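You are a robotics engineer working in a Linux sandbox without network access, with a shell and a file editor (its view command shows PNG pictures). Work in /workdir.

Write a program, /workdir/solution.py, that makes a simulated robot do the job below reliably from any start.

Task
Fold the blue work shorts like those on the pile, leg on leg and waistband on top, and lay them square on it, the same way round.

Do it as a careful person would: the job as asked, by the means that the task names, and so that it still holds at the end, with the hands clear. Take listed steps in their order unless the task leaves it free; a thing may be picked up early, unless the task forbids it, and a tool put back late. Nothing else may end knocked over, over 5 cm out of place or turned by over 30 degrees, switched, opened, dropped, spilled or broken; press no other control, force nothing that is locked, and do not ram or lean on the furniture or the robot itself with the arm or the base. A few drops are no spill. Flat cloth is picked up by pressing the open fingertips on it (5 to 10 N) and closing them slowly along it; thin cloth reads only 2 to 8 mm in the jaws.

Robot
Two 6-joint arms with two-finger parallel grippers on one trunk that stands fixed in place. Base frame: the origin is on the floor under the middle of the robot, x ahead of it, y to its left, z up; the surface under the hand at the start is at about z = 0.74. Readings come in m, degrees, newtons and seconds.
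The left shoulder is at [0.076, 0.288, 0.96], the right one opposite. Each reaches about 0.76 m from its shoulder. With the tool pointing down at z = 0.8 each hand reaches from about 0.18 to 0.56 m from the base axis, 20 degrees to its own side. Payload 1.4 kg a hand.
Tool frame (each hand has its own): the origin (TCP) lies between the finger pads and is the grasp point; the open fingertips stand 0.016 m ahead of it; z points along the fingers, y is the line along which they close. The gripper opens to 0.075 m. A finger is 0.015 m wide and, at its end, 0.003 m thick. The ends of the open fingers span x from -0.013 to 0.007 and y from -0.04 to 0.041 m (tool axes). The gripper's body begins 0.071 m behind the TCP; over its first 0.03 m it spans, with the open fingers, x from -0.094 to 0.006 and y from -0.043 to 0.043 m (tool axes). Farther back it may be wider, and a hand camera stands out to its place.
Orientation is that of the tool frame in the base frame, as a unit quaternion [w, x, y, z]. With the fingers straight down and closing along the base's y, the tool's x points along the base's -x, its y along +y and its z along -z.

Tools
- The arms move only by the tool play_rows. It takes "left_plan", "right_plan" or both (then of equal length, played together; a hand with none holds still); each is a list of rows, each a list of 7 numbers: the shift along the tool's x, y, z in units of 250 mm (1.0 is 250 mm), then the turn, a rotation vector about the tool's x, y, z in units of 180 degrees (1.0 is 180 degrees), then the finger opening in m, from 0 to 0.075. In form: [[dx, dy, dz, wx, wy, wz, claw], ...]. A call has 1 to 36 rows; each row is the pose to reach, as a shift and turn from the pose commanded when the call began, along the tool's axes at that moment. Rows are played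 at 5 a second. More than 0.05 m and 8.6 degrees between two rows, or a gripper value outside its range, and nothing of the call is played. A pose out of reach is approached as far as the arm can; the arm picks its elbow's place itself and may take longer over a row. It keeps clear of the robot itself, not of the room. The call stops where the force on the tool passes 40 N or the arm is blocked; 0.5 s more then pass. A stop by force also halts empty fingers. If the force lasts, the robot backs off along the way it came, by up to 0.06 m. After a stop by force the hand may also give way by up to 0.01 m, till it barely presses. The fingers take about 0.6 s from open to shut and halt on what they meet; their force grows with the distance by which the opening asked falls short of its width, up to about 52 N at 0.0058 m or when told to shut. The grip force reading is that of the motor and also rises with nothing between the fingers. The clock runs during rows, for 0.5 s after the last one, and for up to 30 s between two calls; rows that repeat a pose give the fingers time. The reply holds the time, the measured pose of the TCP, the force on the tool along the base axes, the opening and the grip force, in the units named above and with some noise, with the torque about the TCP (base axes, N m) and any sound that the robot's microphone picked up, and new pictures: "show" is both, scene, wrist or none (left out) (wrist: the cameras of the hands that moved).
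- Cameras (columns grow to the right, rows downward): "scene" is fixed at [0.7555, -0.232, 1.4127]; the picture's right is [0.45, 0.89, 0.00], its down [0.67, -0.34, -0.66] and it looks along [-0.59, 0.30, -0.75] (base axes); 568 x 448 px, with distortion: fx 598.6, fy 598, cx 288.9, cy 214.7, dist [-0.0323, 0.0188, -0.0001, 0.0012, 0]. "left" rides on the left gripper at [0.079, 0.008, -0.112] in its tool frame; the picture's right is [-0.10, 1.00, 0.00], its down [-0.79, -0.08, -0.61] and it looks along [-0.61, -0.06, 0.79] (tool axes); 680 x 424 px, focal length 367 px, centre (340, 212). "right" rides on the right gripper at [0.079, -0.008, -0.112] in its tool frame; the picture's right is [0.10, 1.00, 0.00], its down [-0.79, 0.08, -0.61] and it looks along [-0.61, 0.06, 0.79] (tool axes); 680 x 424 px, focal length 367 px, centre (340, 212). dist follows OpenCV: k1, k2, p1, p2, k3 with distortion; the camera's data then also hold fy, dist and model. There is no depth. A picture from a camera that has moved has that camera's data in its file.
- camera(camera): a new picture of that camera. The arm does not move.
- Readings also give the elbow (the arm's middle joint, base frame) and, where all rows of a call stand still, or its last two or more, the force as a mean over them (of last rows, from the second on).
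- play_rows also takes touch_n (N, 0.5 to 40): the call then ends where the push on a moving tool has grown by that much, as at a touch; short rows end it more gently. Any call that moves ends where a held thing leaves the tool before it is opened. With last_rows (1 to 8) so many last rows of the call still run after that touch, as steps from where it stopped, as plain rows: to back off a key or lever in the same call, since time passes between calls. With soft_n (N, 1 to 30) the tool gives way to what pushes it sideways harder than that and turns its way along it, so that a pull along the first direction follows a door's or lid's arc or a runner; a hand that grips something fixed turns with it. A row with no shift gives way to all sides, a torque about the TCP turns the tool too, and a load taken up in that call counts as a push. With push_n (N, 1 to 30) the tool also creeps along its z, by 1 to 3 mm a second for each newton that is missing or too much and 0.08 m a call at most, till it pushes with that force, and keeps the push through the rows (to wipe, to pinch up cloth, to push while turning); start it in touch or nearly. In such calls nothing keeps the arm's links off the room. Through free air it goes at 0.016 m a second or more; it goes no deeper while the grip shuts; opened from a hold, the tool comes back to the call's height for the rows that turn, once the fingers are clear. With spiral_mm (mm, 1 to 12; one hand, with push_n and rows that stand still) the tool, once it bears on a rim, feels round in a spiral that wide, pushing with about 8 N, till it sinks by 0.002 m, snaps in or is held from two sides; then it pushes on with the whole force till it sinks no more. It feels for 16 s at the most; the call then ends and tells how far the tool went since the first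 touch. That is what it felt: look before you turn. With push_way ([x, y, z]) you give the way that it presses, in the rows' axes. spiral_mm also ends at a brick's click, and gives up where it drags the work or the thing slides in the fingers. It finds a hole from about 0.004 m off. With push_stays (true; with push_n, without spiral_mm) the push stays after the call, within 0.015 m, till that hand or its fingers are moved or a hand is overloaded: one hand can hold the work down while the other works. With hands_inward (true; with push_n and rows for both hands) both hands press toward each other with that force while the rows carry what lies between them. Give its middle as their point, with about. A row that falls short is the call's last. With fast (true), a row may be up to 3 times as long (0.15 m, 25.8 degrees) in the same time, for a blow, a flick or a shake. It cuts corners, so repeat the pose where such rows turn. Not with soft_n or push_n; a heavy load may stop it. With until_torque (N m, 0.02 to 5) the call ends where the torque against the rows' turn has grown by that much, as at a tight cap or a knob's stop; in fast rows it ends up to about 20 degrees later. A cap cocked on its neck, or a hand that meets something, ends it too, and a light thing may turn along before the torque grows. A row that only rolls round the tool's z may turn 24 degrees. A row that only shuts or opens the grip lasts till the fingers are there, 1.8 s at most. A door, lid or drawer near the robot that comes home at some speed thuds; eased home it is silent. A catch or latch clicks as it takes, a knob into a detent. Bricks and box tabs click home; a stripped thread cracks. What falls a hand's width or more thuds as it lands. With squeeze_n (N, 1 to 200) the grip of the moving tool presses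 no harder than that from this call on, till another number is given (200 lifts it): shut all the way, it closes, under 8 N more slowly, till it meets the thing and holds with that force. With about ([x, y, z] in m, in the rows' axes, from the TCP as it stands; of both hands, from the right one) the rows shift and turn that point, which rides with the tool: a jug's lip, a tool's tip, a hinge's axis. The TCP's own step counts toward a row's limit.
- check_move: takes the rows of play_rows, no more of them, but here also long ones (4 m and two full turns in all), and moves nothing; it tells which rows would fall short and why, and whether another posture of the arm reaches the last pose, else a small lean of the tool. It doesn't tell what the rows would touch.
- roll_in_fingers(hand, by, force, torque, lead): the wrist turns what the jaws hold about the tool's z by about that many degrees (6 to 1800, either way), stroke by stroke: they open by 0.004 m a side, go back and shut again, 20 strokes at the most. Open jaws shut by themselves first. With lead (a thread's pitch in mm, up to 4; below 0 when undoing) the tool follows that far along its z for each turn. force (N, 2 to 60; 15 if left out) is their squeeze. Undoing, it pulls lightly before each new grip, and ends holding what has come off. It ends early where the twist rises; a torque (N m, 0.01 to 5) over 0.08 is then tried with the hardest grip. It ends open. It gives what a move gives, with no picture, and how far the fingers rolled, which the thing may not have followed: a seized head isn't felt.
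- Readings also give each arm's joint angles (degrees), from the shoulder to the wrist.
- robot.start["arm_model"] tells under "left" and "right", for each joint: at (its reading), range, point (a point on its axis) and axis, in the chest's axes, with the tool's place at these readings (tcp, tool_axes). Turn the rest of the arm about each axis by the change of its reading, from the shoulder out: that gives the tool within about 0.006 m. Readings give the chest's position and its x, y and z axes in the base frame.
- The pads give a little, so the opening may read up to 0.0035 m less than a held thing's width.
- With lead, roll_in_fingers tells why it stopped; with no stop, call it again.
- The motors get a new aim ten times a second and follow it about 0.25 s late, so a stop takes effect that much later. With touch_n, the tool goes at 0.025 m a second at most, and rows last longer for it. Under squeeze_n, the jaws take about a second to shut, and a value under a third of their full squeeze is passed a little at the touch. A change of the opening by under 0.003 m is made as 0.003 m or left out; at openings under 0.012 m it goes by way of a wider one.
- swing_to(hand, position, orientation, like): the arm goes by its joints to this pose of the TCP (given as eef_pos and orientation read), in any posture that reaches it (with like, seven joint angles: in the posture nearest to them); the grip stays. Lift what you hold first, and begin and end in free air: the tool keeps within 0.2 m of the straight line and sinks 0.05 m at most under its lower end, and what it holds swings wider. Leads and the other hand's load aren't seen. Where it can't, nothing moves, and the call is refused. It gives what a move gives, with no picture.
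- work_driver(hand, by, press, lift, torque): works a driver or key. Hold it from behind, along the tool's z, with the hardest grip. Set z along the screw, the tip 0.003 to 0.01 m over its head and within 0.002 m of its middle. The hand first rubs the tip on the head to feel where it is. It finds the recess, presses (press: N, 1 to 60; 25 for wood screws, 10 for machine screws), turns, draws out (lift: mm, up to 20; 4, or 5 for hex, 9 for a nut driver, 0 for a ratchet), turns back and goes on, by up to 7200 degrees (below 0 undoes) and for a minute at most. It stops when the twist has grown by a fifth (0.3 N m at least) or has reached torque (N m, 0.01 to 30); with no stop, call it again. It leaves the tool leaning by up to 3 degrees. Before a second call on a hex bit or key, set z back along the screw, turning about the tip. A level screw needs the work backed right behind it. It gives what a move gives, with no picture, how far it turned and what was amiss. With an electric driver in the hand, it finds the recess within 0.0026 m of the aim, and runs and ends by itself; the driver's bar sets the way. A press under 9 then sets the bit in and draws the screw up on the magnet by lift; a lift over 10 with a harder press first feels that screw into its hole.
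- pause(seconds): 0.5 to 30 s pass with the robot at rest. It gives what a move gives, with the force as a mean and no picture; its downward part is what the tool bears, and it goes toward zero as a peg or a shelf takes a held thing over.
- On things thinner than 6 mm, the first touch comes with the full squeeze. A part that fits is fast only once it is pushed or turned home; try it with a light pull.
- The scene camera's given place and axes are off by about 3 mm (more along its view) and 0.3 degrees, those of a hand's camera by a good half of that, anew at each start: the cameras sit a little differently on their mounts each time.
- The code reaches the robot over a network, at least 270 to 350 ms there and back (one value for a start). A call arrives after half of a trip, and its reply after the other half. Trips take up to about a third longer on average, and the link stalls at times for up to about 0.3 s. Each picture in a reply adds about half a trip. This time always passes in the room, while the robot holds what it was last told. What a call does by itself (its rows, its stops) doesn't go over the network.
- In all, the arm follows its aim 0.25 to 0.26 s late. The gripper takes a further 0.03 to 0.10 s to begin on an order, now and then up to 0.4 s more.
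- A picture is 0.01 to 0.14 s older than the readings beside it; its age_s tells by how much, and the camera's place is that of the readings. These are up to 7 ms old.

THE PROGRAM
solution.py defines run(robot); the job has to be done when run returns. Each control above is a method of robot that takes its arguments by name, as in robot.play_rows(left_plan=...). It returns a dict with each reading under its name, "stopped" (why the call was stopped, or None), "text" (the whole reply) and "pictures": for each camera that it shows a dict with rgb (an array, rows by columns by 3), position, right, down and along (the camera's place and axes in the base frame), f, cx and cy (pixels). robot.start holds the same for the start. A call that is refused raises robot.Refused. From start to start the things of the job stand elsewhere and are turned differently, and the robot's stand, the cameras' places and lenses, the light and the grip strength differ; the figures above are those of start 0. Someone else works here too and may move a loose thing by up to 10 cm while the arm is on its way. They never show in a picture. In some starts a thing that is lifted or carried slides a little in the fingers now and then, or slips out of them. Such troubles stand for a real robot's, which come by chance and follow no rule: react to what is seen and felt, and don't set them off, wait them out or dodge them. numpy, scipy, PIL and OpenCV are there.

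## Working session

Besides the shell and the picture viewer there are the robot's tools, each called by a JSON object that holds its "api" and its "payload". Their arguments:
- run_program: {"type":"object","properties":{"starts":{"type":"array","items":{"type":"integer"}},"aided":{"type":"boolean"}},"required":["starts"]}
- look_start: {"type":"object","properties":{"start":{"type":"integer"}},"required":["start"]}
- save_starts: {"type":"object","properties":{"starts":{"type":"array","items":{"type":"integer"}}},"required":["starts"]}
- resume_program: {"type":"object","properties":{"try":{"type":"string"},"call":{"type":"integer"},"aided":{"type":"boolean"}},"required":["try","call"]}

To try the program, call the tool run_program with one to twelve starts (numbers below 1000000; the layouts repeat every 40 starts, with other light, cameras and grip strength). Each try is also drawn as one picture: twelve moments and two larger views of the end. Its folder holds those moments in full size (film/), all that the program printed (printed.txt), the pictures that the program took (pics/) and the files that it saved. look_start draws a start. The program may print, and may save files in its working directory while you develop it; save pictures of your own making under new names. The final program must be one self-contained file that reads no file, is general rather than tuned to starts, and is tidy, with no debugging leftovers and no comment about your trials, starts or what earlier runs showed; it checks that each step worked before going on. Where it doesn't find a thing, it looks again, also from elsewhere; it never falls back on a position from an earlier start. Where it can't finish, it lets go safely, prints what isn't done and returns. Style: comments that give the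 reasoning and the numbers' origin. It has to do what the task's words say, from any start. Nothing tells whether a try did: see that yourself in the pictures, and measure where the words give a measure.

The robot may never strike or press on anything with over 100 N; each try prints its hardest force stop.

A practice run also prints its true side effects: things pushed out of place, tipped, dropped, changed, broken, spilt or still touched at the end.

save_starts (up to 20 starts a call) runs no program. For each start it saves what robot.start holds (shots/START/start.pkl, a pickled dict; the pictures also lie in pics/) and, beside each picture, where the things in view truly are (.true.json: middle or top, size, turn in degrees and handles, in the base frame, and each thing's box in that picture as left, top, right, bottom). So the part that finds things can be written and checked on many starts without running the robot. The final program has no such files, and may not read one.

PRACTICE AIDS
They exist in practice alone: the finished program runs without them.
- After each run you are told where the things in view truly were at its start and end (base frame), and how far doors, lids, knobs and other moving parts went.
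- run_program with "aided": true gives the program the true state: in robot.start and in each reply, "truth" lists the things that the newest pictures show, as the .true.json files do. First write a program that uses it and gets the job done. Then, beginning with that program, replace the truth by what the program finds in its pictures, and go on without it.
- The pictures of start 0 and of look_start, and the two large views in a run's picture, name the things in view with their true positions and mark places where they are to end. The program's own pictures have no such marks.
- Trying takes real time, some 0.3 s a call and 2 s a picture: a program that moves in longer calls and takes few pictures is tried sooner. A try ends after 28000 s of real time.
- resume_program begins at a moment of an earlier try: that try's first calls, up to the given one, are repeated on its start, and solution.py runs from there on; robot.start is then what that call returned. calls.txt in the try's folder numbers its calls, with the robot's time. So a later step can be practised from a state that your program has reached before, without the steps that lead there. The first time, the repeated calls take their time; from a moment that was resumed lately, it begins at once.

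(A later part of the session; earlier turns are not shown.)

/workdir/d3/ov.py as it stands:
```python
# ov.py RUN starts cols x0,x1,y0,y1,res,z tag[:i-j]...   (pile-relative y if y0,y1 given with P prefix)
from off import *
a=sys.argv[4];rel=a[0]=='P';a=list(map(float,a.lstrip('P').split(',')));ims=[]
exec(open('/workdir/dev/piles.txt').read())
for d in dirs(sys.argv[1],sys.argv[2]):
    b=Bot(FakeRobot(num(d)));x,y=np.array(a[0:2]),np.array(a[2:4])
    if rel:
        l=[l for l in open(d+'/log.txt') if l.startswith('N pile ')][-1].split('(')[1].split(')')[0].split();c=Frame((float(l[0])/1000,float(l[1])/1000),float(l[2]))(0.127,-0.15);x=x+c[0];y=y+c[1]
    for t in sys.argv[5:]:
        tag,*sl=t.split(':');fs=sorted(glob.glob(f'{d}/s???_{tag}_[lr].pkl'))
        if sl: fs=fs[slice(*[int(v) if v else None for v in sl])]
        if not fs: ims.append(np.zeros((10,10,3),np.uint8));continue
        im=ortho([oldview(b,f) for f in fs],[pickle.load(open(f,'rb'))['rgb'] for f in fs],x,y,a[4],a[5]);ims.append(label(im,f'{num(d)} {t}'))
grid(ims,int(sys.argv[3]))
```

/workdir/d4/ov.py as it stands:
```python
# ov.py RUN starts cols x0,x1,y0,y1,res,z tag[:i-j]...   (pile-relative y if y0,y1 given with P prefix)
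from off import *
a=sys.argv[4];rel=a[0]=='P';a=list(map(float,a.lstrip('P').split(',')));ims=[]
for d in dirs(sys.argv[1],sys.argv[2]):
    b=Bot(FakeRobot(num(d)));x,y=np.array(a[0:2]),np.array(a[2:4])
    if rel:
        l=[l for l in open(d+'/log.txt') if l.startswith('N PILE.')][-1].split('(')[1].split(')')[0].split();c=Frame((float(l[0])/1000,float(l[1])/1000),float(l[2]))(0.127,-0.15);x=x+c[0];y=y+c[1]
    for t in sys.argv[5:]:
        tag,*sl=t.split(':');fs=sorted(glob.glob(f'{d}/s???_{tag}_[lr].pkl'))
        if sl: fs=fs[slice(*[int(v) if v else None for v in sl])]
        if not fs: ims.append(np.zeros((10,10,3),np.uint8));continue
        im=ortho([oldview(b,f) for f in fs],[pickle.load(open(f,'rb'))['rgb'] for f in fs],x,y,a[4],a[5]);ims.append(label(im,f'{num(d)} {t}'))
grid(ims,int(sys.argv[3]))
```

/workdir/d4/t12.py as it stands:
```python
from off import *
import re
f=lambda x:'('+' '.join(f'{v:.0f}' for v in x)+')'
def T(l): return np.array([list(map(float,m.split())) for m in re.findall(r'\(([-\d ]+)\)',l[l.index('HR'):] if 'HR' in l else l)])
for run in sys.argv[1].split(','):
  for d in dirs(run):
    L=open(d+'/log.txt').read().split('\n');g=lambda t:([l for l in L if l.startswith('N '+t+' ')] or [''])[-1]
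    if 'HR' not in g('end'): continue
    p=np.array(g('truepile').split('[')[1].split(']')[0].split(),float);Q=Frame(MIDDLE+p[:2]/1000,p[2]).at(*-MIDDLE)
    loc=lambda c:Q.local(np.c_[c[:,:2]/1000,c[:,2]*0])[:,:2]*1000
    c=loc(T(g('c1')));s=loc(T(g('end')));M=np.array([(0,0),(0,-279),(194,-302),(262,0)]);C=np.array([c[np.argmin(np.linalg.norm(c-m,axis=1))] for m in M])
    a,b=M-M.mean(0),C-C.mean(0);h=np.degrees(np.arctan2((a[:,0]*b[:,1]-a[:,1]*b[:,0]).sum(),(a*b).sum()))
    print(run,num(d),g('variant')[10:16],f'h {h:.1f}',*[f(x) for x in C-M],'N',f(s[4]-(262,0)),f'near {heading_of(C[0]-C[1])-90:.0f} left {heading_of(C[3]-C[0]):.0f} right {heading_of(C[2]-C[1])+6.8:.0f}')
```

{"api": "run_program", "payload": {"starts": [75,92,114,139,145,152,159,41,42,43,44,45], "aided": true}}

```text
start 75: the program ran to its end; ended at 219 s after 66 calls; force stops 0; side effects: none; picture: runs/023_start75/film.png
truly, at the start (base frame, m): blue work shorts middle [0.476, -0.1, 0.743], its own corners (two of the hem, then the upper outer ends) [[0.735, -0.4, 0.746], [0.691, 0.233, 0.746], [0.221, 0.081, 0.747], [0.249, -0.311, 0.751]], the middle of its top edge [0.235, -0.117, 0.742], 100% lying open
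truly, at the end (base frame, m): blue work shorts middle [0.418, -0.609, 0.781], its own corners (two of the hem, then the upper outer ends) [[0.517, -0.766, 0.771], [0.509, -0.771, 0.792], [0.572, -0.636, 0.769], [0.561, -0.65, 0.784]], the middle of its top edge [0.547, -0.465, 0.796], 30% lying open; folded blue shorts middle [0.413, -0.632, 0.764], turned -81.0 degrees; folded blue shorts middle [0.396, -0.631, 0.748], turned -83.0 degrees
Trouble while getting it square: the pair lies 2.6 cm off the pile's edges.
Not done: getting it square.

start 92: the program ran to its end; ended at 201 s after 64 calls; force stops 0; side effects: none; picture: runs/023_start92/film.png
truly, at the start (base frame, m): blue work shorts middle [0.426, 0.05, 0.743], its own corners (two of the hem, then the upper outer ends) [[0.685, -0.25, 0.746], [0.641, 0.383, 0.746], [0.171, 0.231, 0.747], [0.199, -0.161, 0.751]], the middle of its top edge [0.185, 0.033, 0.742], 100% lying open; folded blue shorts middle [0.393, -0.484, 0.764], turned -71.0 degrees; folded blue shorts middle [0.37, -0.479, 0.748], turned -74.0 degrees
truly, at the end (base frame, m): blue work shorts middle [0.374, -0.482, 0.781], its own corners (two of the hem, then the upper outer ends) [[0.508, -0.615, 0.771], [0.495, -0.632, 0.774], [0.535, -0.47, 0.775], [0.52, -0.502, 0.786]], the middle of its top edge [0.474, -0.323, 0.802], 31% lying open; folded blue shorts middle [0.393, -0.484, 0.764], turned -71.0 degrees; folded blue shorts middle [0.37, -0.479, 0.748], turned -74.0 degrees
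The shorts are folded and lie square on the pile.

start 114: the program ran to its end; ended at 211 s after 64 calls; force stops 0; side effects: none; picture: runs/023_start114/film.png
truly, at the start (base frame, m): blue work shorts middle [0.426, 0.05, 0.743], its own corners (two of the hem, then the upper outer ends) [[0.685, -0.25, 0.746], [0.641, 0.383, 0.746], [0.171, 0.231, 0.747], [0.199, -0.161, 0.751]], the middle of its top edge [0.185, 0.033, 0.742], 100% lying open; folded blue shorts middle [0.425, -0.456, 0.764], turned -86.0 degrees; folded blue shorts middle [0.406, -0.457, 0.748], turned -88.0 degrees
truly, at the end (base frame, m): blue work shorts middle [0.414, -0.453, 0.781], its own corners (two of the hem, then the upper outer ends) [[0.495, -0.627, 0.766], [0.489, -0.623, 0.789], [0.573, -0.484, 0.776], [0.554, -0.51, 0.78]], the middle of its top edge [0.558, -0.328, 0.8], 31% lying open; folded blue shorts middle [0.425, -0.456, 0.764], turned -86.0 degrees; folded blue shorts middle [0.406, -0.457, 0.748], turned -88.0 degrees
The shorts are folded and lie square on the pile.

start 139: the program ran to its end; ended at 284 s after 82 calls; force stops 0; side effects: none; picture: runs/023_start139/film.png
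truly, at the start (base frame, m): blue work shorts middle [0.476, -0.1, 0.743], its own corners (two of the hem, then the upper outer ends) [[0.735, -0.4, 0.746], [0.691, 0.233, 0.746], [0.221, 0.081, 0.747], [0.249, -0.311, 0.751]], the middle of its top edge [0.235, -0.117, 0.742], 100% lying open
truly, at the end (base frame, m): blue work shorts middle [0.46, -0.594, 0.781], its own corners (two of the hem, then the upper outer ends) [[0.49, -0.779, 0.773], [0.482, -0.779, 0.789], [0.608, -0.658, 0.783], [0.574, -0.692, 0.78]], the middle of its top edge [0.63, -0.515, 0.802], 31% lying open; folded blue shorts middle [0.466, -0.62, 0.764], turned -109.0 degrees; folded blue shorts middle [0.458, -0.604, 0.748], turned -112.0 degrees
Trouble while laying it on the pile: the pinch holds only 4.5 mm of cloth.
The shorts are folded and lie square on the pile.

start 145: the program ran to its end; ended at 415 s after 114 calls; force stops 0; side effects: none; picture: runs/023_start145/film.png
truly, at the start (base frame, m): blue work shorts middle [0.426, 0.0, 0.743], its own corners (two of the hem, then the upper outer ends) [[0.685, -0.3, 0.746], [0.641, 0.333, 0.746], [0.171, 0.181, 0.747], [0.199, -0.211, 0.751]], the middle of its top edge [0.185, -0.017, 0.742], 100% lying open
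truly, at the end (base frame, m): blue work shorts middle [0.669, -0.183, 0.75], its own corners (two of the hem, then the upper outer ends) [[0.782, -0.343, 0.742], [0.77, -0.335, 0.761], [0.833, -0.175, 0.749], [0.764, -0.281, 0.76]], the middle of its top edge [0.795, -0.099, 0.76], 31% lying open; folded blue shorts middle [0.454, -0.515, 0.764], turned -112.0 degrees; folded blue shorts middle [0.449, -0.497, 0.748], turned -114.0 degrees
Trouble while laying it on the pile: the pinch holds only 3.7 mm of cloth.
Trouble while laying it on the pile: the pinch holds only 3.6 mm of cloth.
Trouble while laying it on the pile: the pinch holds only 3.9 mm of cloth.
Trouble while laying it on the pile: the pinch holds only 3.6 mm of cloth.
Trouble while laying it on the pile: the pinch holds only 4.1 mm of cloth.
Not done: laying it on the pile, getting it square.

start 152: the program ran to its end; ended at 216 s after 69 calls; force stops 0; side effects: none; picture: runs/023_start152/film.png
truly, at the start (base frame, m): blue work shorts middle [0.426, 0.1, 0.743], its own corners (two of the hem, then the upper outer ends) [[0.685, -0.2, 0.746], [0.641, 0.433, 0.746], [0.171, 0.281, 0.747], [0.199, -0.111, 0.751]], the middle of its top edge [0.185, 0.083, 0.742], 100% lying open; folded blue shorts middle [0.403, -0.397, 0.764], turned -91.0 degrees; folded blue shorts middle [0.383, -0.397, 0.748], turned -94.0 degrees
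truly, at the end (base frame, m): blue work shorts middle [0.377, -0.383, 0.782], its own corners (two of the hem, then the upper outer ends) [[0.458, -0.558, 0.775], [0.454, -0.557, 0.789], [0.527, -0.426, 0.774], [0.511, -0.437, 0.789]], the middle of its top edge [0.519, -0.255, 0.797], 30% lying open; folded blue shorts middle [0.403, -0.397, 0.764], turned -91.0 degrees; folded blue shorts middle [0.383, -0.397, 0.748], turned -94.0 degrees
Trouble while laying leg on leg: a move was stopped: out of reach.
The shorts are folded and lie square on the pile.

start 159: the program ran to its end; ended at 241 s after 74 calls; force stops 0; side effects: none; picture: runs/023_start159/film.png
truly, at the start (base frame, m): blue work shorts middle [0.476, 0.1, 0.743], its own corners (two of the hem, then the upper outer ends) [[0.735, -0.2, 0.746], [0.691, 0.433, 0.746], [0.221, 0.281, 0.747], [0.249, -0.111, 0.751]], the middle of its top edge [0.235, 0.083, 0.742], 100% lying open; folded blue shorts middle [0.434, -0.422, 0.764], turned -80.0 degrees; folded blue shorts middle [0.416, -0.421, 0.748], turned -83.0 degrees
truly, at the end (base frame, m): blue work shorts middle [0.412, -0.405, 0.782], its own corners (two of the hem, then the upper outer ends) [[0.533, -0.552, 0.773], [0.516, -0.554, 0.791], [0.569, -0.401, 0.779], [0.556, -0.449, 0.781]], the middle of its top edge [0.53, -0.27, 0.8], 31% lying open; folded blue shorts middle [0.434, -0.422, 0.764], turned -80.0 degrees; folded blue shorts middle [0.416, -0.421, 0.748], turned -83.0 degrees
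Trouble while laying leg on leg: a move was stopped: out of reach.
Trouble while flattening the waistband: a move was stopped: out of reach.
The shorts are folded and lie square on the pile.

start 41: the program ran to its end; ended at 211 s after 66 calls; force stops 0; side effects: none; picture: runs/023_start41/film.png
truly, at the start (base frame, m): blue work shorts middle [0.426, 0.1, 0.743], its own corners (two of the hem, then the upper outer ends) [[0.685, -0.2, 0.746], [0.641, 0.433, 0.746], [0.171, 0.281, 0.747], [0.199, -0.111, 0.751]], the middle of its top edge [0.185, 0.083, 0.742], 100% lying open; folded blue shorts middle [0.381, -0.431, 0.764], turned -101.0 degrees; folded blue shorts middle [0.366, -0.42, 0.748], turned -104.0 degrees
truly, at the end (base frame, m): blue work shorts middle [0.361, -0.411, 0.781], its own corners (two of the hem, then the upper outer ends) [[0.414, -0.597, 0.774], [0.406, -0.599, 0.787], [0.5, -0.478, 0.774], [0.481, -0.49, 0.787]], the middle of its top edge [0.521, -0.313, 0.8], 31% lying open; folded blue shorts middle [0.381, -0.431, 0.764], turned -101.0 degrees; folded blue shorts middle [0.366, -0.42, 0.748], turned -104.0 degrees
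The shorts are folded and lie square on the pile.

start 42: the program ran to its end; ended at 204 s after 64 calls; force stops 0; side effects: none; picture: runs/023_start42/film.png
truly, at the start (base frame, m): blue work shorts middle [0.426, 0.0, 0.743], its own corners (two of the hem, then the upper outer ends) [[0.685, -0.3, 0.746], [0.641, 0.333, 0.746], [0.171, 0.181, 0.747], [0.199, -0.211, 0.751]], the middle of its top edge [0.185, -0.017, 0.742], 100% lying open
truly, at the end (base frame, m): blue work shorts middle [0.363, -0.509, 0.781], its own corners (two of the hem, then the upper outer ends) [[0.425, -0.688, 0.774], [0.414, -0.688, 0.791], [0.515, -0.565, 0.775], [0.492, -0.584, 0.782]], the middle of its top edge [0.522, -0.401, 0.8], 31% lying open; folded blue shorts middle [0.376, -0.523, 0.764], turned -94.0 degrees; folded blue shorts middle [0.356, -0.518, 0.748], turned -97.0 degrees
The shorts are folded and lie square on the pile.

start 43: the program ran to its end; ended at 218 s after 66 calls; force stops 0; side effects: none; picture: runs/023_start43/film.png
truly, at the start (base frame, m): blue work shorts middle [0.426, -0.1, 0.743], its own corners (two of the hem, then the upper outer ends) [[0.685, -0.4, 0.746], [0.641, 0.233, 0.746], [0.171, 0.081, 0.747], [0.199, -0.311, 0.751]], the middle of its top edge [0.185, -0.117, 0.742], 100% lying open; folded blue shorts middle [0.399, -0.613, 0.764], turned -81.0 degrees; folded blue shorts middle [0.381, -0.613, 0.748], turned -84.0 degrees
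truly, at the end (base frame, m): blue work shorts middle [0.373, -0.597, 0.781], its own corners (two of the hem, then the upper outer ends) [[0.475, -0.759, 0.774], [0.454, -0.768, 0.784], [0.534, -0.593, 0.779], [0.523, -0.635, 0.78]], the middle of its top edge [0.496, -0.452, 0.801], 31% lying open
The shorts are folded and lie square on the pile.

start 44: the program ran to its end; ended at 205 s after 64 calls; force stops 0; side effects: none; picture: runs/023_start44/film.png
truly, at the start (base frame, m): blue work shorts middle [0.426, 0.0, 0.743], its own corners (two of the hem, then the upper outer ends) [[0.685, -0.3, 0.746], [0.641, 0.333, 0.746], [0.171, 0.181, 0.747], [0.199, -0.211, 0.751]], the middle of its top edge [0.185, -0.017, 0.742], 100% lying open; folded blue shorts middle [0.372, -0.513, 0.764], turned -93.0 degrees; folded blue shorts middle [0.351, -0.509, 0.748], turned -96.0 degrees
truly, at the end (base frame, m): blue work shorts middle [0.354, -0.495, 0.781], its own corners (two of the hem, then the upper outer ends) [[0.417, -0.675, 0.774], [0.411, -0.679, 0.782], [0.509, -0.539, 0.776], [0.493, -0.555, 0.793]], the middle of its top edge [0.505, -0.37, 0.801], 31% lying open; folded blue shorts middle [0.372, -0.513, 0.764], turned -93.0 degrees; folded blue shorts middle [0.351, -0.509, 0.748], turned -96.0 degrees
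The shorts are folded and lie square on the pile.

start 45: the program ran to its end; ended at 201 s after 64 calls; force stops 0; side effects: none; picture: runs/023_start45/film.png
truly, at the start (base frame, m): blue work shorts middle [0.426, -0.05, 0.743], its own corners (two of the hem, then the upper outer ends) [[0.685, -0.35, 0.746], [0.641, 0.283, 0.746], [0.171, 0.131, 0.747], [0.199, -0.261, 0.751]], the middle of its top edge [0.185, -0.067, 0.742], 100% lying open
truly, at the end (base frame, m): blue work shorts middle [0.36, -0.559, 0.782], its own corners (two of the hem, then the upper outer ends) [[0.494, -0.699, 0.772], [0.486, -0.708, 0.781], [0.512, -0.549, 0.775], [0.501, -0.578, 0.787]], the middle of its top edge [0.459, -0.405, 0.802], 31% lying open; folded blue shorts middle [0.382, -0.572, 0.764], turned -75.0 degrees; folded blue shorts middle [0.363, -0.568, 0.748], turned -77.0 degrees
The shorts are folded and lie square on the pile.
```

```bash
cd /workdir/d4; python3 sm.py 023 gt | grep -v "N said The" | cut -c1-200; python3 t12.py 023; grep -h STOP /workdir/runs/023_*/log.txt | cut -c1-260; python3 t17.py 023; python3 ov.py 023 all 4 P-0.22,0.22,-0.23,0.23,0.0012,0.045 checkresult
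```

```text
41 gaps 4.8 3.0 7.5 7.8 stops 0 [207. 74.] 38.0 [-9 -8 1 13] t [-7 -1 0]
42 gaps 4.7 2.9 8.6 7.2 stops 0 [215. 72.] 38.3 [ -1 -11 -1 12] t [ 2 -4 -3]
43 gaps 5.3 3.4 9.0 11.2 stops 0 [210. 75.] 39.6 [-6 -3 2 11] t [-5 2 0]
44 gaps 4.3 4.1 8.6 7.9 stops 0 [218. 75.] 39.5 [-6 -9 0 9] t [-6 0 -1]
45 gaps 4.6 3.8 7.5 7.8 stops 0 [220. 79.] 40.8 [-2 -4 2 8] t [-1 1 2]
75 gaps 4.9 2.9 7.8 7.2 stops 0 [213. 73.] 37.6 [23 -3 -1 26] t [21 6 -3]
      N said Trouble while getting it square: the pair lies 2.6 cm off the pile's edges.
      N said Not done: getting it square.
92 gaps 4.7 3.6 7.9 6.8 stops 0 [216. 79.] 39.6 [ -4 -15 0 15] t [-1 -7 -1]
114 gaps 4.6 4.8 9.0 6.2 stops 0 [214. 78.] 38.6 [ 1 -15 -2 17] t [ 4 -15 -4]
139 gaps 6.7 3.1 8.7 5.0 stops 0 [194. 70.] 33.1 [ 1 4 5 15] t [0 6 4]
      N said Trouble while laying it on the pile: the pinch holds only 4.5 mm of cloth.
      N said resume at sliding the pair to the pile
145 gaps 8.2 2.6 10.0 stops 0 [192. 66.] 31.0
      N said Trouble while laying it on the pile: the pinch holds only 3.7 mm of cloth.
      N said resume at sliding the pair to the pile
      N said Trouble while laying it on the pile: the pinch holds only 3.6 mm of cloth.
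      N said resume at sliding the pair to the pile
      N said Trouble while laying it on the pile: the pinch holds only 3.9 mm of cloth.
      N said resume at sliding the pair to the pile
      N said Trouble while laying it on the pile: the pinch holds only 3.6 mm of cloth.
      N said resume at sliding the pair to the pile
      N said Trouble while laying it on the pile: the pinch holds only 4.1 mm of cloth.
      N said Not done: laying it on the pile, getting it square.
152 gaps 5.9 2.1 11.2 7.3 stops 2 [198. 80.] 35.3 [-11 -9 0 12] t [-9 -2 0]
      N said Trouble while laying leg on leg: a move was stopped: out of reach.
      N said resume at smoothing the hem
159 gaps 7.3 3.6 11.9 8.3 stops 2 [208. 81.] 36.0 [-4 -3 2 10] t [0 3 2]
      N said Trouble while laying leg on leg: a move was stopped: out of reach.
      N said resume at smoothing the hem
      N said Trouble while flattening the waistband: a move was stopped: out of reach.
      N said resume at flattening the waistband
023 41  h 0.3 (-7 1) (-10 2) (1 -5) (-13 -2) N (-16 -8) near -1 left -1 right -2
023 42  h -2.9 (8 5) (-4 4) (-3 -10) (10 -11) N (6 -19) near -3 left -4 right -4
023 43  h -0.1 (-0 -0) (-6 1) (-10 -5) (-6 11) N (-9 -6) near -1 left 2 right -2
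023 44  h -0.6 (-4 1) (-6 3) (-10 -9) (-4 4) N (-6 -1) near -0 left 1 right -3
023 45  h 1.6 (-5 2) (-2 1) (12 -0) (-10 3) N (-13 -10) near 1 left 0 right 0
023 75  h -3.2 (28 12) (10 17) (19 2) (29 -4) N (27 -7) near -4 left -3 right -4
023 92  h -1.5 (-0 -2) (-8 -1) (2 -11) (2 -14) N (-2 -25) near -2 left -3 right -2
023 114  h -3.6 (11 -5) (-3 -5) (-5 -24) (14 -20) N (10 -32) near -3 left -3 right -6
023 139  h 3.6 (-13 -4) (6 -2) (12 8) (-5 16) N (-10 2) near 4 left 4 right 3
023 152  h -0.0 (-4 -1) (-11 2) (-5 -9) (-16 -1) N (-17 -7) near -1 left 0 right -3
023 159  h 1.5 (-3 1) (-3 -0) (12 6) (-5 4) N (-10 -18) near -0 left 1 right 2
STOP fold_leg/pinch a move was stopped: stopped in row 4 (left hand): the held thing left the tool; the commanded pose is now the measured one []
STOP fold_leg a move was stopped: out of reach ['reach, approached as far as the arm can: row 1 (row 1: the arm is stretched; short by 0.007 m and 0.0 degrees)']
STOP fold_leg a move was stopped: out of reach ['reach, approached as far as the arm can: row 1 (row 1: the arm is stretched; short by 0.008 m and 0.0 degrees)']
STOP unroll_band a move was stopped: out of reach ['ach, approached as far as the arm can: row 21 (row 21: the arm is stretched; short by 0.009 m and 0.0 degrees)']
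023 41 hover fit [-6. -4.] -1.7 sup 0.77 truecorner [  -6. -278.   13.] pressed mid in F [  16. -250.    2.] shut [  12. -247.    5.] ['8.7', '7.8']
023 42 hover fit [-2. -5.] 1.2 sup 0.77 truecorner [  13. -288.    2.] pressed mid in F [  17. -249.    4.] shut [  11. -246.    7.] ['9.0', '7.2']
023 43 hover fit [-7. -5.] -3.1 sup 0.54 truecorner [  -3. -281.   18.] pressed mid in F [  18. -249.    4.] shut [  10. -248.    6.] ['11.5', '11.2']
023 44 hover fit [-2. -6.] 0.6 sup 0.77 truecorner [  10. -290.    3.] pressed mid in F [  15. -250.    3.] shut [  11. -247.    7.] ['8.6', '7.9']
023 45 hover fit [-7.  2.] -4.4 sup 0.62 truecorner [  -2. -277.   11.] pressed mid in F [  20. -251.    5.] shut [   8. -249.    6.] ['8.7', '7.8']
023 75 hover fit [-11.  -1.] -5.1 sup 0.54 truecorner [   9. -288.    2.] pressed mid in F [  19. -251.    3.] shut [  13. -250.    4.] ['7.8', '7.2']
023 92 hover fit [-5.  1.] -3.6 sup 0.69 truecorner [   6. -287.    8.] pressed mid in F [  17. -251.    5.] shut [  10. -248.    7.] ['7.0', '6.8']
023 114 hover fit [-8. -4.] -0.5 sup 0.85 truecorner [  -5. -280.    7.] pressed mid in F [  17. -250.    2.] shut [  11. -248.    5.] ['7.6', '6.2']
023 139 hover fit [-4. -0.] -0.9 sup 0.85 truecorner [  -3. -276.   13.] pressed mid in F [  16. -250.    8.] shut [   6. -252.    5.] ['6.4', '4.5']
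023 145 hover fit [-10.  -5.] -3.9 sup 0.85 truecorner [  -7. -280.   11.] pressed mid in F [  15. -250.    8.] shut [  -1. -253.    3.] ['5.1', '3.7']
023 152 hover fit [-4. -4.] -1.1 sup 0.77 truecorner [  -2. -277.   15.] pressed mid in F [  15. -252.    3.] shut [  14. -250.    7.] ['8.0', '7.3']
023 159 hover fit [-5. -2.] 0.0 sup 0.77 truecorner [  -4. -279.   15.] pressed mid in F [  16. -248.    3.] shut [   8. -248.    6.] ['8.9', '8.3']
```

View /workdir/pics/m.jpg

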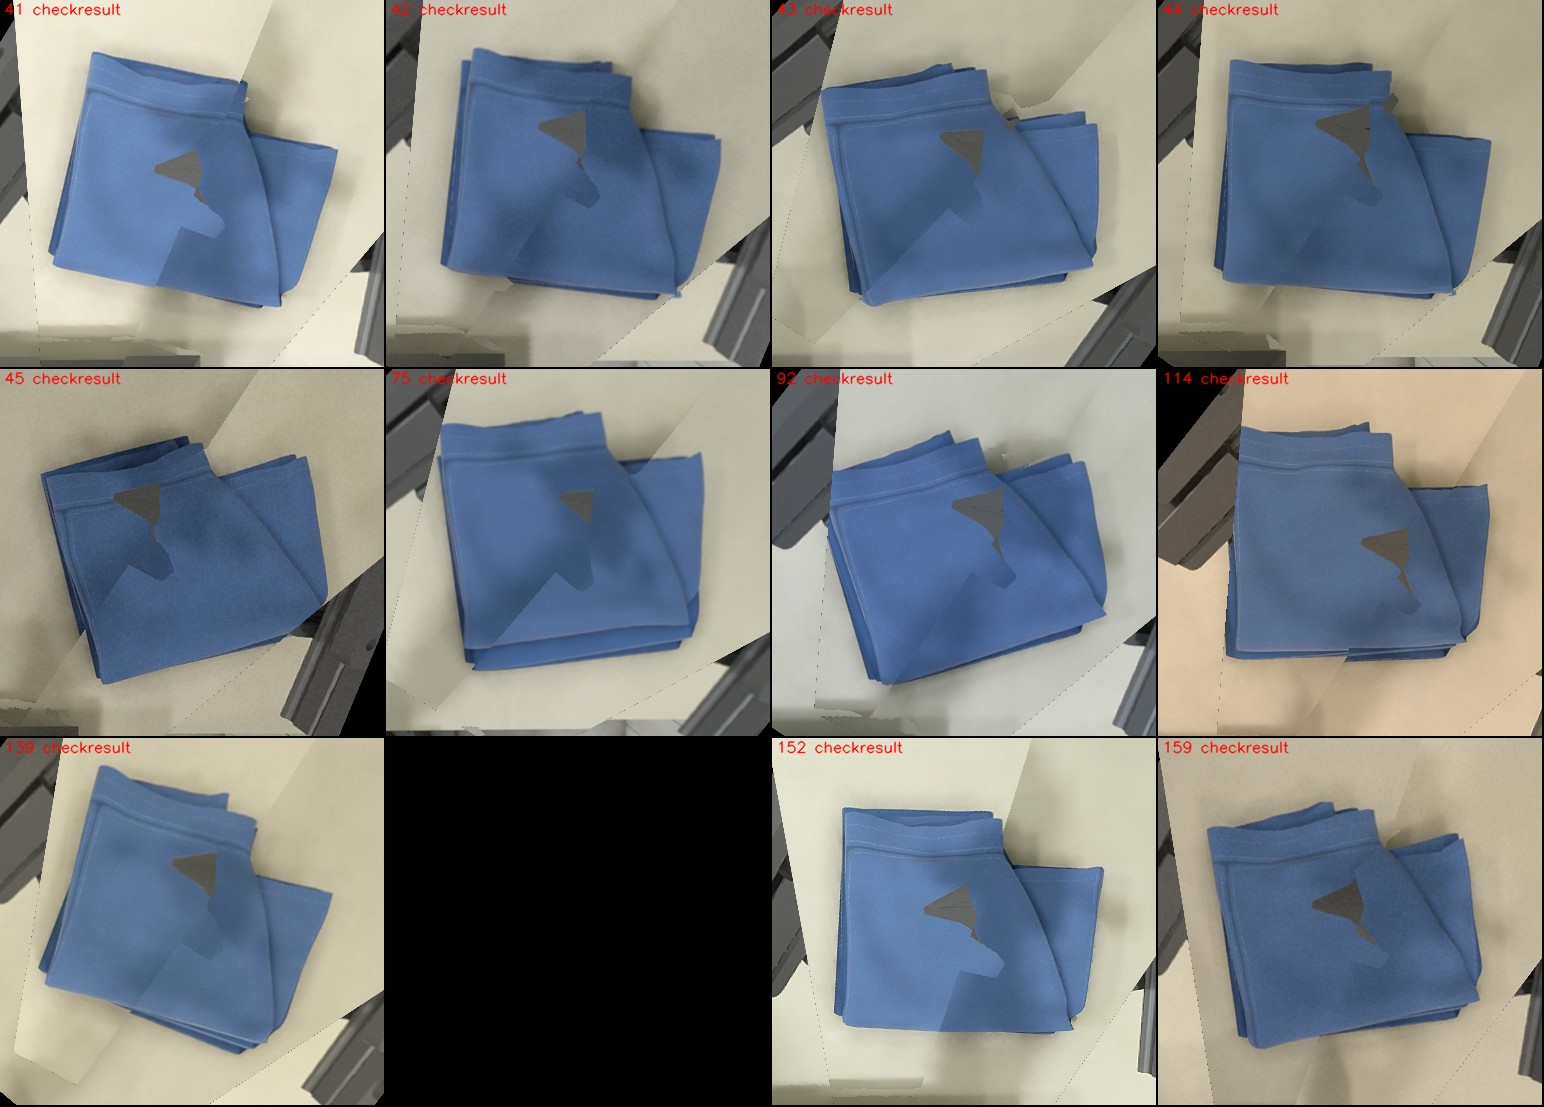

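```bash
cd /workdir/d4; wc -l p*.py dev.py; cat p1_base.py
```

```text
   88 p1_base.py
  293 p2_see.py
  217 p3_move.py
  480 p4_steps.py
   87 dev.py
 1165 total
"""Fold the blue work shorts like those on the pile and lay them square on it.

The shorts lie flat, waistband toward the robot, and the pile stands to their right.
The left half is laid on the right half, first at the waist and then at the hem; the
waistband is carried over to the hems; the folded pair is drawn onto the pile by a corner.

Blue cloth stands out against the pale table, and each stage of the folding has a known
outline. Fitting that outline to the pictures tells both where the shorts are and whether
a step has worked. Lengths are in m, angles in degrees and forces in N unless noted.
"""
from collections import namedtuple

import cv2
import numpy as np
from scipy.ndimage import map_coordinates
from scipy.spatial import cKDTree
from scipy.spatial.transform import Rotation

HANDS = ("left", "right")
SIDE = {"left": 1, "right": -1}
TABLE = 0.74                      # height of the table top, from the task
ZERO = np.zeros(3)


class Failed(Exception):
    """A step did not work; the text says what was seen or felt."""


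# ---------------------------------------------------------------- geometry

def vec(*values):
    return np.array(values, float)


def up(height):
    return vec(0, 0, height)


def rotation(vector):
    return cv2.Rodrigues(np.asarray(vector, float))[0]


def rotation_vector(matrix):
    return Rotation.from_matrix(matrix).as_rotvec()


def about_z(degrees):
    return rotation(up(np.radians(degrees)))


def toward(heading):
    return about_z(heading)[:, 0]


def heading_of(vector):
    return np.degrees(np.arctan2(vector[1], vector[0]))


def lean(degrees, heading):
    """The turn that swings downward fingers out toward a heading."""
    return rotation(np.radians(degrees) * toward(heading - 90))


def pointing_down(heading, tilt=0.0):
    """Fingers down, closing across the heading; the hand's camera looks along it."""
    return lean(tilt, heading) @ about_z(heading) @ np.diag([-1.0, 1.0, -1.0])


class Frame:
    """A place and a heading on the table: u ahead, v to the left, z above the top."""

    def __init__(self, origin, heading):
        self.origin = vec(origin[0], origin[1], TABLE)
        self.heading = heading
        self.axes = about_z(heading)
        self.u, self.v = self.axes[:, 0], self.axes[:, 1]

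    def __call__(self, u, v, z=0.0):
        return self.origin + self.axes @ vec(u, v, z)

    def local(self, points):
        return (points - self.origin) @ self.axes

    def placed(self, points):
        return self.origin + points @ self.axes.T

    def at(self, u, v, turn=0.0):
        return Frame(self(u, v), self.heading + turn)
```

```bash
cd /workdir/d4; cat p3_move.py
```

```text
# ---------------------------------------------------------------- moving

TIP = vec(-0.003, 0, 0.016)       # middle of the fingertips in the tool frame, from the task
JOINTS = [0, 1, 3, 4, 5, 6]       # the third of the seven readings is no joint
STIFFNESS = vec(80, 80, 80, 11, 11, 11)   # of the joints in N m / rad, measured by pressing on the table

# A waypoint: fingertip place, tool orientation, opening, force on the cloth. None keeps a value.
Way = namedtuple("Way", "tip axes gap force", defaults=(None,) * 4)


def cut(starts, ways, step, turn):
    """Waypoints of one or both hands, cut into equally many rows of at most a step and a turn.

    A change of force counts as well: each newton bends the arm by up to 6 mm and 0.8 degrees.
    """
    rows = {hand: [starts[hand]] for hand in ways}
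    for together in zip(*ways.values()):
        legs, count = [], 1
        for hand, way in zip(ways, together):
            a = rows[hand][-1]
            b = Way(*(old if new is None else new for old, new in zip(a, way)))
            swing, load = rotation_vector(a.axes.T @ b.axes), np.linalg.norm(b.force - a.force)
            angle = np.linalg.norm(swing)
            count = max(count, (np.linalg.norm(b.tip - a.tip) + 0.016 * angle + 0.006 * load) / step,
                        (np.degrees(angle) + 0.8 * load) / turn)
            legs.append((hand, a, b, swing))
        for hand, a, b, swing in legs:
            for t in np.linspace(0, 1, int(np.ceil(count)) + 1)[1:]:
                rows[hand].append(Way(a.tip + t * (b.tip - a.tip), a.axes @ rotation(t * swing),
                                      a.gap + t * (b.gap - a.gap), a.force + t * (b.force - a.force)))
    return {hand: row[1:] for hand, row in rows.items()}


class Arm:
    """Kinematics from the robot's arm model, and the arm's errors once they are known."""

    def __init__(self, model, chest):
        self.at = np.radians(model["at"])[JOINTS]
        self.points = np.array(model["point"])[JOINTS] + chest
        self.axes = np.array(model["axis"])[JOINTS]
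        self.axes /= np.linalg.norm(self.axes, axis=1)[:, None]
        self.tcp = np.array(model["tcp"]) + chest
        self.tool = Rotation.from_matrix(np.array(model["tool_axes"]).T).as_matrix()
        self.least, self.most = np.radians(np.array(model["range"])[JOINTS] + (3, -3)).T
        self.least[2] = np.radians(35)      # an elbow that is nearly straight could flip over
        self.error = np.zeros(12)           # joint offsets, then the camera's turn and shift
        self.ahead = self.forward(self.inverse(vec(0.4, self.points[0, 1], 0.87), pointing_down(0))[0])[2]

    def forward(self, angles):
        """The TCP, the tool's axes and the Jacobian (turn, then shift)."""
        turn, shift, points, axes = np.eye(3), np.zeros(3), [], []
        for point, axis, change in zip(self.points, self.axes, angles - self.at):
            points.append(turn @ point + shift)
            axes.append(turn @ axis)
            joint = rotation(axis * change)
            turn, shift = turn @ joint, shift + turn @ (point - joint @ point)
        tcp = turn @ self.tcp + shift
        return tcp, turn @ self.tool, np.hstack([axes, np.cross(axes, tcp - np.array(points))]).T

    def lever(self, angles):
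        """How joint offsets turn and shift the tool away from its reading.

        Measured in pictures of known things, the offsets turn the tool by degrees everywhere,
        but their shift vanishes with the hand straight ahead of the shoulder.
        """
        return self.forward(angles)[2] - np.vstack([np.zeros((3, 6)), self.ahead[3:]])

    def bearing(self, place):
        return heading_of(place - self.points[0])

    def distance(self, place):
        return np.linalg.norm((place - self.points[0])[:2])

    def inverse(self, tcp, axes, angles=None):
        """Joint angles for a pose, elbow up, and whether they reach it (damped least squares)."""
        if angles is None:
            angles = np.radians([self.bearing(tcp) * self.axes[0, 2], 25, 90, 55, 90, 0])
        scale = np.repeat([0.3, 1.0], 3)
        for _ in range(40):
            now, tool, jacobian = self.forward(angles)
            miss = scale * np.r_[cv2.Rodrigues(axes @ tool.T)[0][:, 0], tcp - now]
            if np.linalg.norm(miss) < 3e-4:
                return angles, True
            jacobian *= scale[:, None]
            step = jacobian.T @ np.linalg.solve(jacobian @ jacobian.T + 1e-4 * np.eye(6), miss)
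            step = np.clip(angles + step * min(1, 0.5 / np.abs(step).max()), self.least, self.most) - angles
            if np.abs(step).max() < 1e-4:
                break
            angles = angles + step
        return angles, False

    def reaching(self, tip, axes, heading=None):
        """The orientation, leaned outward no more than it takes for the fingertips to get there."""
        heading = self.bearing(tip) if heading is None else heading
        for tilt in range(0, 76, 3):
            leaned = lean(tilt, heading) @ axes
            if self.inverse(tip - leaned @ TIP, leaned)[1]:
                return leaned
        raise Failed(f"{np.round(tip, 2)} is out of reach")


class Bot:
    """The robot, moved by true fingertip poses and with corrected cameras.

    For each hand, goal is the true pose last aimed at and commanded the pose that was
    sent for it; the rows of a call count from the latter.
    """

    def __init__(self, robot):
        self.robot, self.reply = robot, robot.start
        chest = np.array(robot.start["chest position"])
        self.arms = {hand: Arm(robot.start["arm_model"][hand], chest) for hand in HANDS}
        self.commanded, self.goal, self.lens = {}, {}, {}
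        for hand in HANDS:
            tcp, axes = self.reading(hand)
            self.lens[hand] = (robot.start["pictures"][hand]["position"] - tcp) @ axes - TIP
            self.adopt(hand, min(self.gap(hand), 0.075))
        self.first_views = [self.view(camera) for camera in HANDS + ("scene",)]

    def gap(self, hand):
        return float(self.reply[hand + "_finger_gap"])

    def angles(self, hand):
        return np.radians(self.reply[hand + "_joint angles"])[JOINTS]

    def reading(self, hand):
        w, x, y, z = self.reply[hand + "_orientation"]
        return np.array(self.reply[hand + "_eef_pos"]), Rotation.from_quat([x, y, z, w]).as_matrix()

    def fingertips(self, hand):
        """Where the fingertips truly are, and the tool's true axes."""
        arm, (tcp, axes) = self.arms[hand], self.reading(hand)
        twist = arm.lever(self.angles(hand)) @ arm.error[:6]
        axes = rotation(twist[:3]) @ axes
        return tcp + twist[3:] + axes @ TIP, axes

    def adopt(self, hand, gap):
        """Take the measured pose as the commanded one, as the robot does after a stop."""
        self.commanded[hand] = Way(*self.reading(hand), gap, ZERO)
        self.goal[hand] = Way(*self.fingertips(hand), gap, ZERO)

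    def view(self, camera):
        """A camera's newest picture. The lever tells how the arm's errors turn and shift it."""
        picture = self.reply["pictures"][camera]
        if camera not in HANDS:
            return View(picture)
        arm, (tcp, axes) = self.arms[camera], self.reading(camera)
        lever = np.zeros((6, 12))
        lever[:, :6] = arm.lever(self.angles(camera))
        lever[:3, 6:9] = lever[3:, 9:] = axes
        lever[3:, 6:9] = np.cross(axes.T, tcp - picture["position"]).T
        view = View(picture, camera, tcp, lever)
        view.correct(lever @ arm.error)
        return view

    def _commands(self, hand, rows):
        """The poses to ask for: less the arm's errors, plus the joints' give under the force.

        The soft joints are springs, so this sets a force better than the force reading can.
        """
        arm, angles, poses = self.arms[hand], self.angles(hand), []
        for tip, axes, gap, force in rows:
            tcp = tip - axes @ TIP
            angles = arm.inverse(tcp, axes, angles)[0]
            jacobian = arm.forward(angles)[2]
            give = jacobian.T @ np.r_[np.cross(axes @ TIP, force), force] / STIFFNESS
            twist = jacobian @ give - arm.lever(angles) @ arm.error[:6]
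            poses.append(Way(tcp + twist[3:], rotation(twist[:3]) @ axes, gap, ZERO))
        return poses

    def move(self, step=0.045, look=False, **ways):
        """Move one or both hands through waypoints; with look, return their views at the end.

        The rows stay just inside the limits of play_rows: 0.05 m, 8.6 degrees, 36 a call.
        Before a picture, one still row lets the arm come to rest.
        """
        goals = cut(self.goal, {hand: way + [Way()] * look for hand, way in ways.items()}, step, 7.8)
        rows = cut(self.commanded, {hand: self._commands(hand, goals[hand]) for hand in ways}, 0.0495, 8.5)
        count = len(next(iter(rows.values())))
        for first in range(0, count, 36):
            call = {"show": "wrist"} if look and first + 36 >= count else {}
            for hand in ways:
                tcp, axes = self.commanded[hand][:2]
                call[hand + "_plan"] = [
                    np.r_[(row.tip - tcp) @ axes / 0.25, rotation_vector(axes.T @ row.axes) / np.pi,
                          np.clip(row.gap, 0, 0.075)].tolist() for row in rows[hand][first:first + 36]]
            try:
                self.reply = self.robot.play_rows(**call)
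            except self.robot.Refused as refusal:
                raise Failed(f"a move was refused: {refusal}") from refusal
            trouble = self.reply["stopped"] or ("out of reach" in self.reply["text"] and "out of reach")
            for hand in ways:
                self.commanded[hand], self.goal[hand] = rows[hand][:first + 36][-1], goals[hand][-1]
                if trouble:
                    self.adopt(hand, self.commanded[hand].gap)
            if trouble:
                raise Failed(f"a move was stopped: {trouble}")
        return [self.view(hand) for hand in ways] if look else None

    def travel(self, look=False, **targets):
        """Go through free air with all joints turning evenly, which keeps every pose within reach."""
        ends, ways = {}, {}
        for hand, target in targets.items():
            goal = self.goal[hand]
            target = Way(*(old if new is None else new for old, new in zip(goal._replace(force=ZERO), target)))
            ends[hand] = [self.arms[hand].inverse(w.tip - w.axes @ TIP, w.axes)[0] for w in (goal, target)], target
        count = max(int(np.degrees(np.abs(b - a).max()) / 20) + 1 for (a, b), _ in ends.values())
        for hand, ((a, b), target) in ends.items():
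            ways[hand] = []
            for k in np.arange(1, count) / count:
                tcp, axes, _ = self.arms[hand].forward(a + k * (b - a))
                gap = self.goal[hand].gap + k * (target.gap - self.goal[hand].gap)
                ways[hand].append(Way(tcp + axes @ TIP, axes, gap, ZERO))
            ways[hand].append(target)
        return self.move(look=look, **ways)
```

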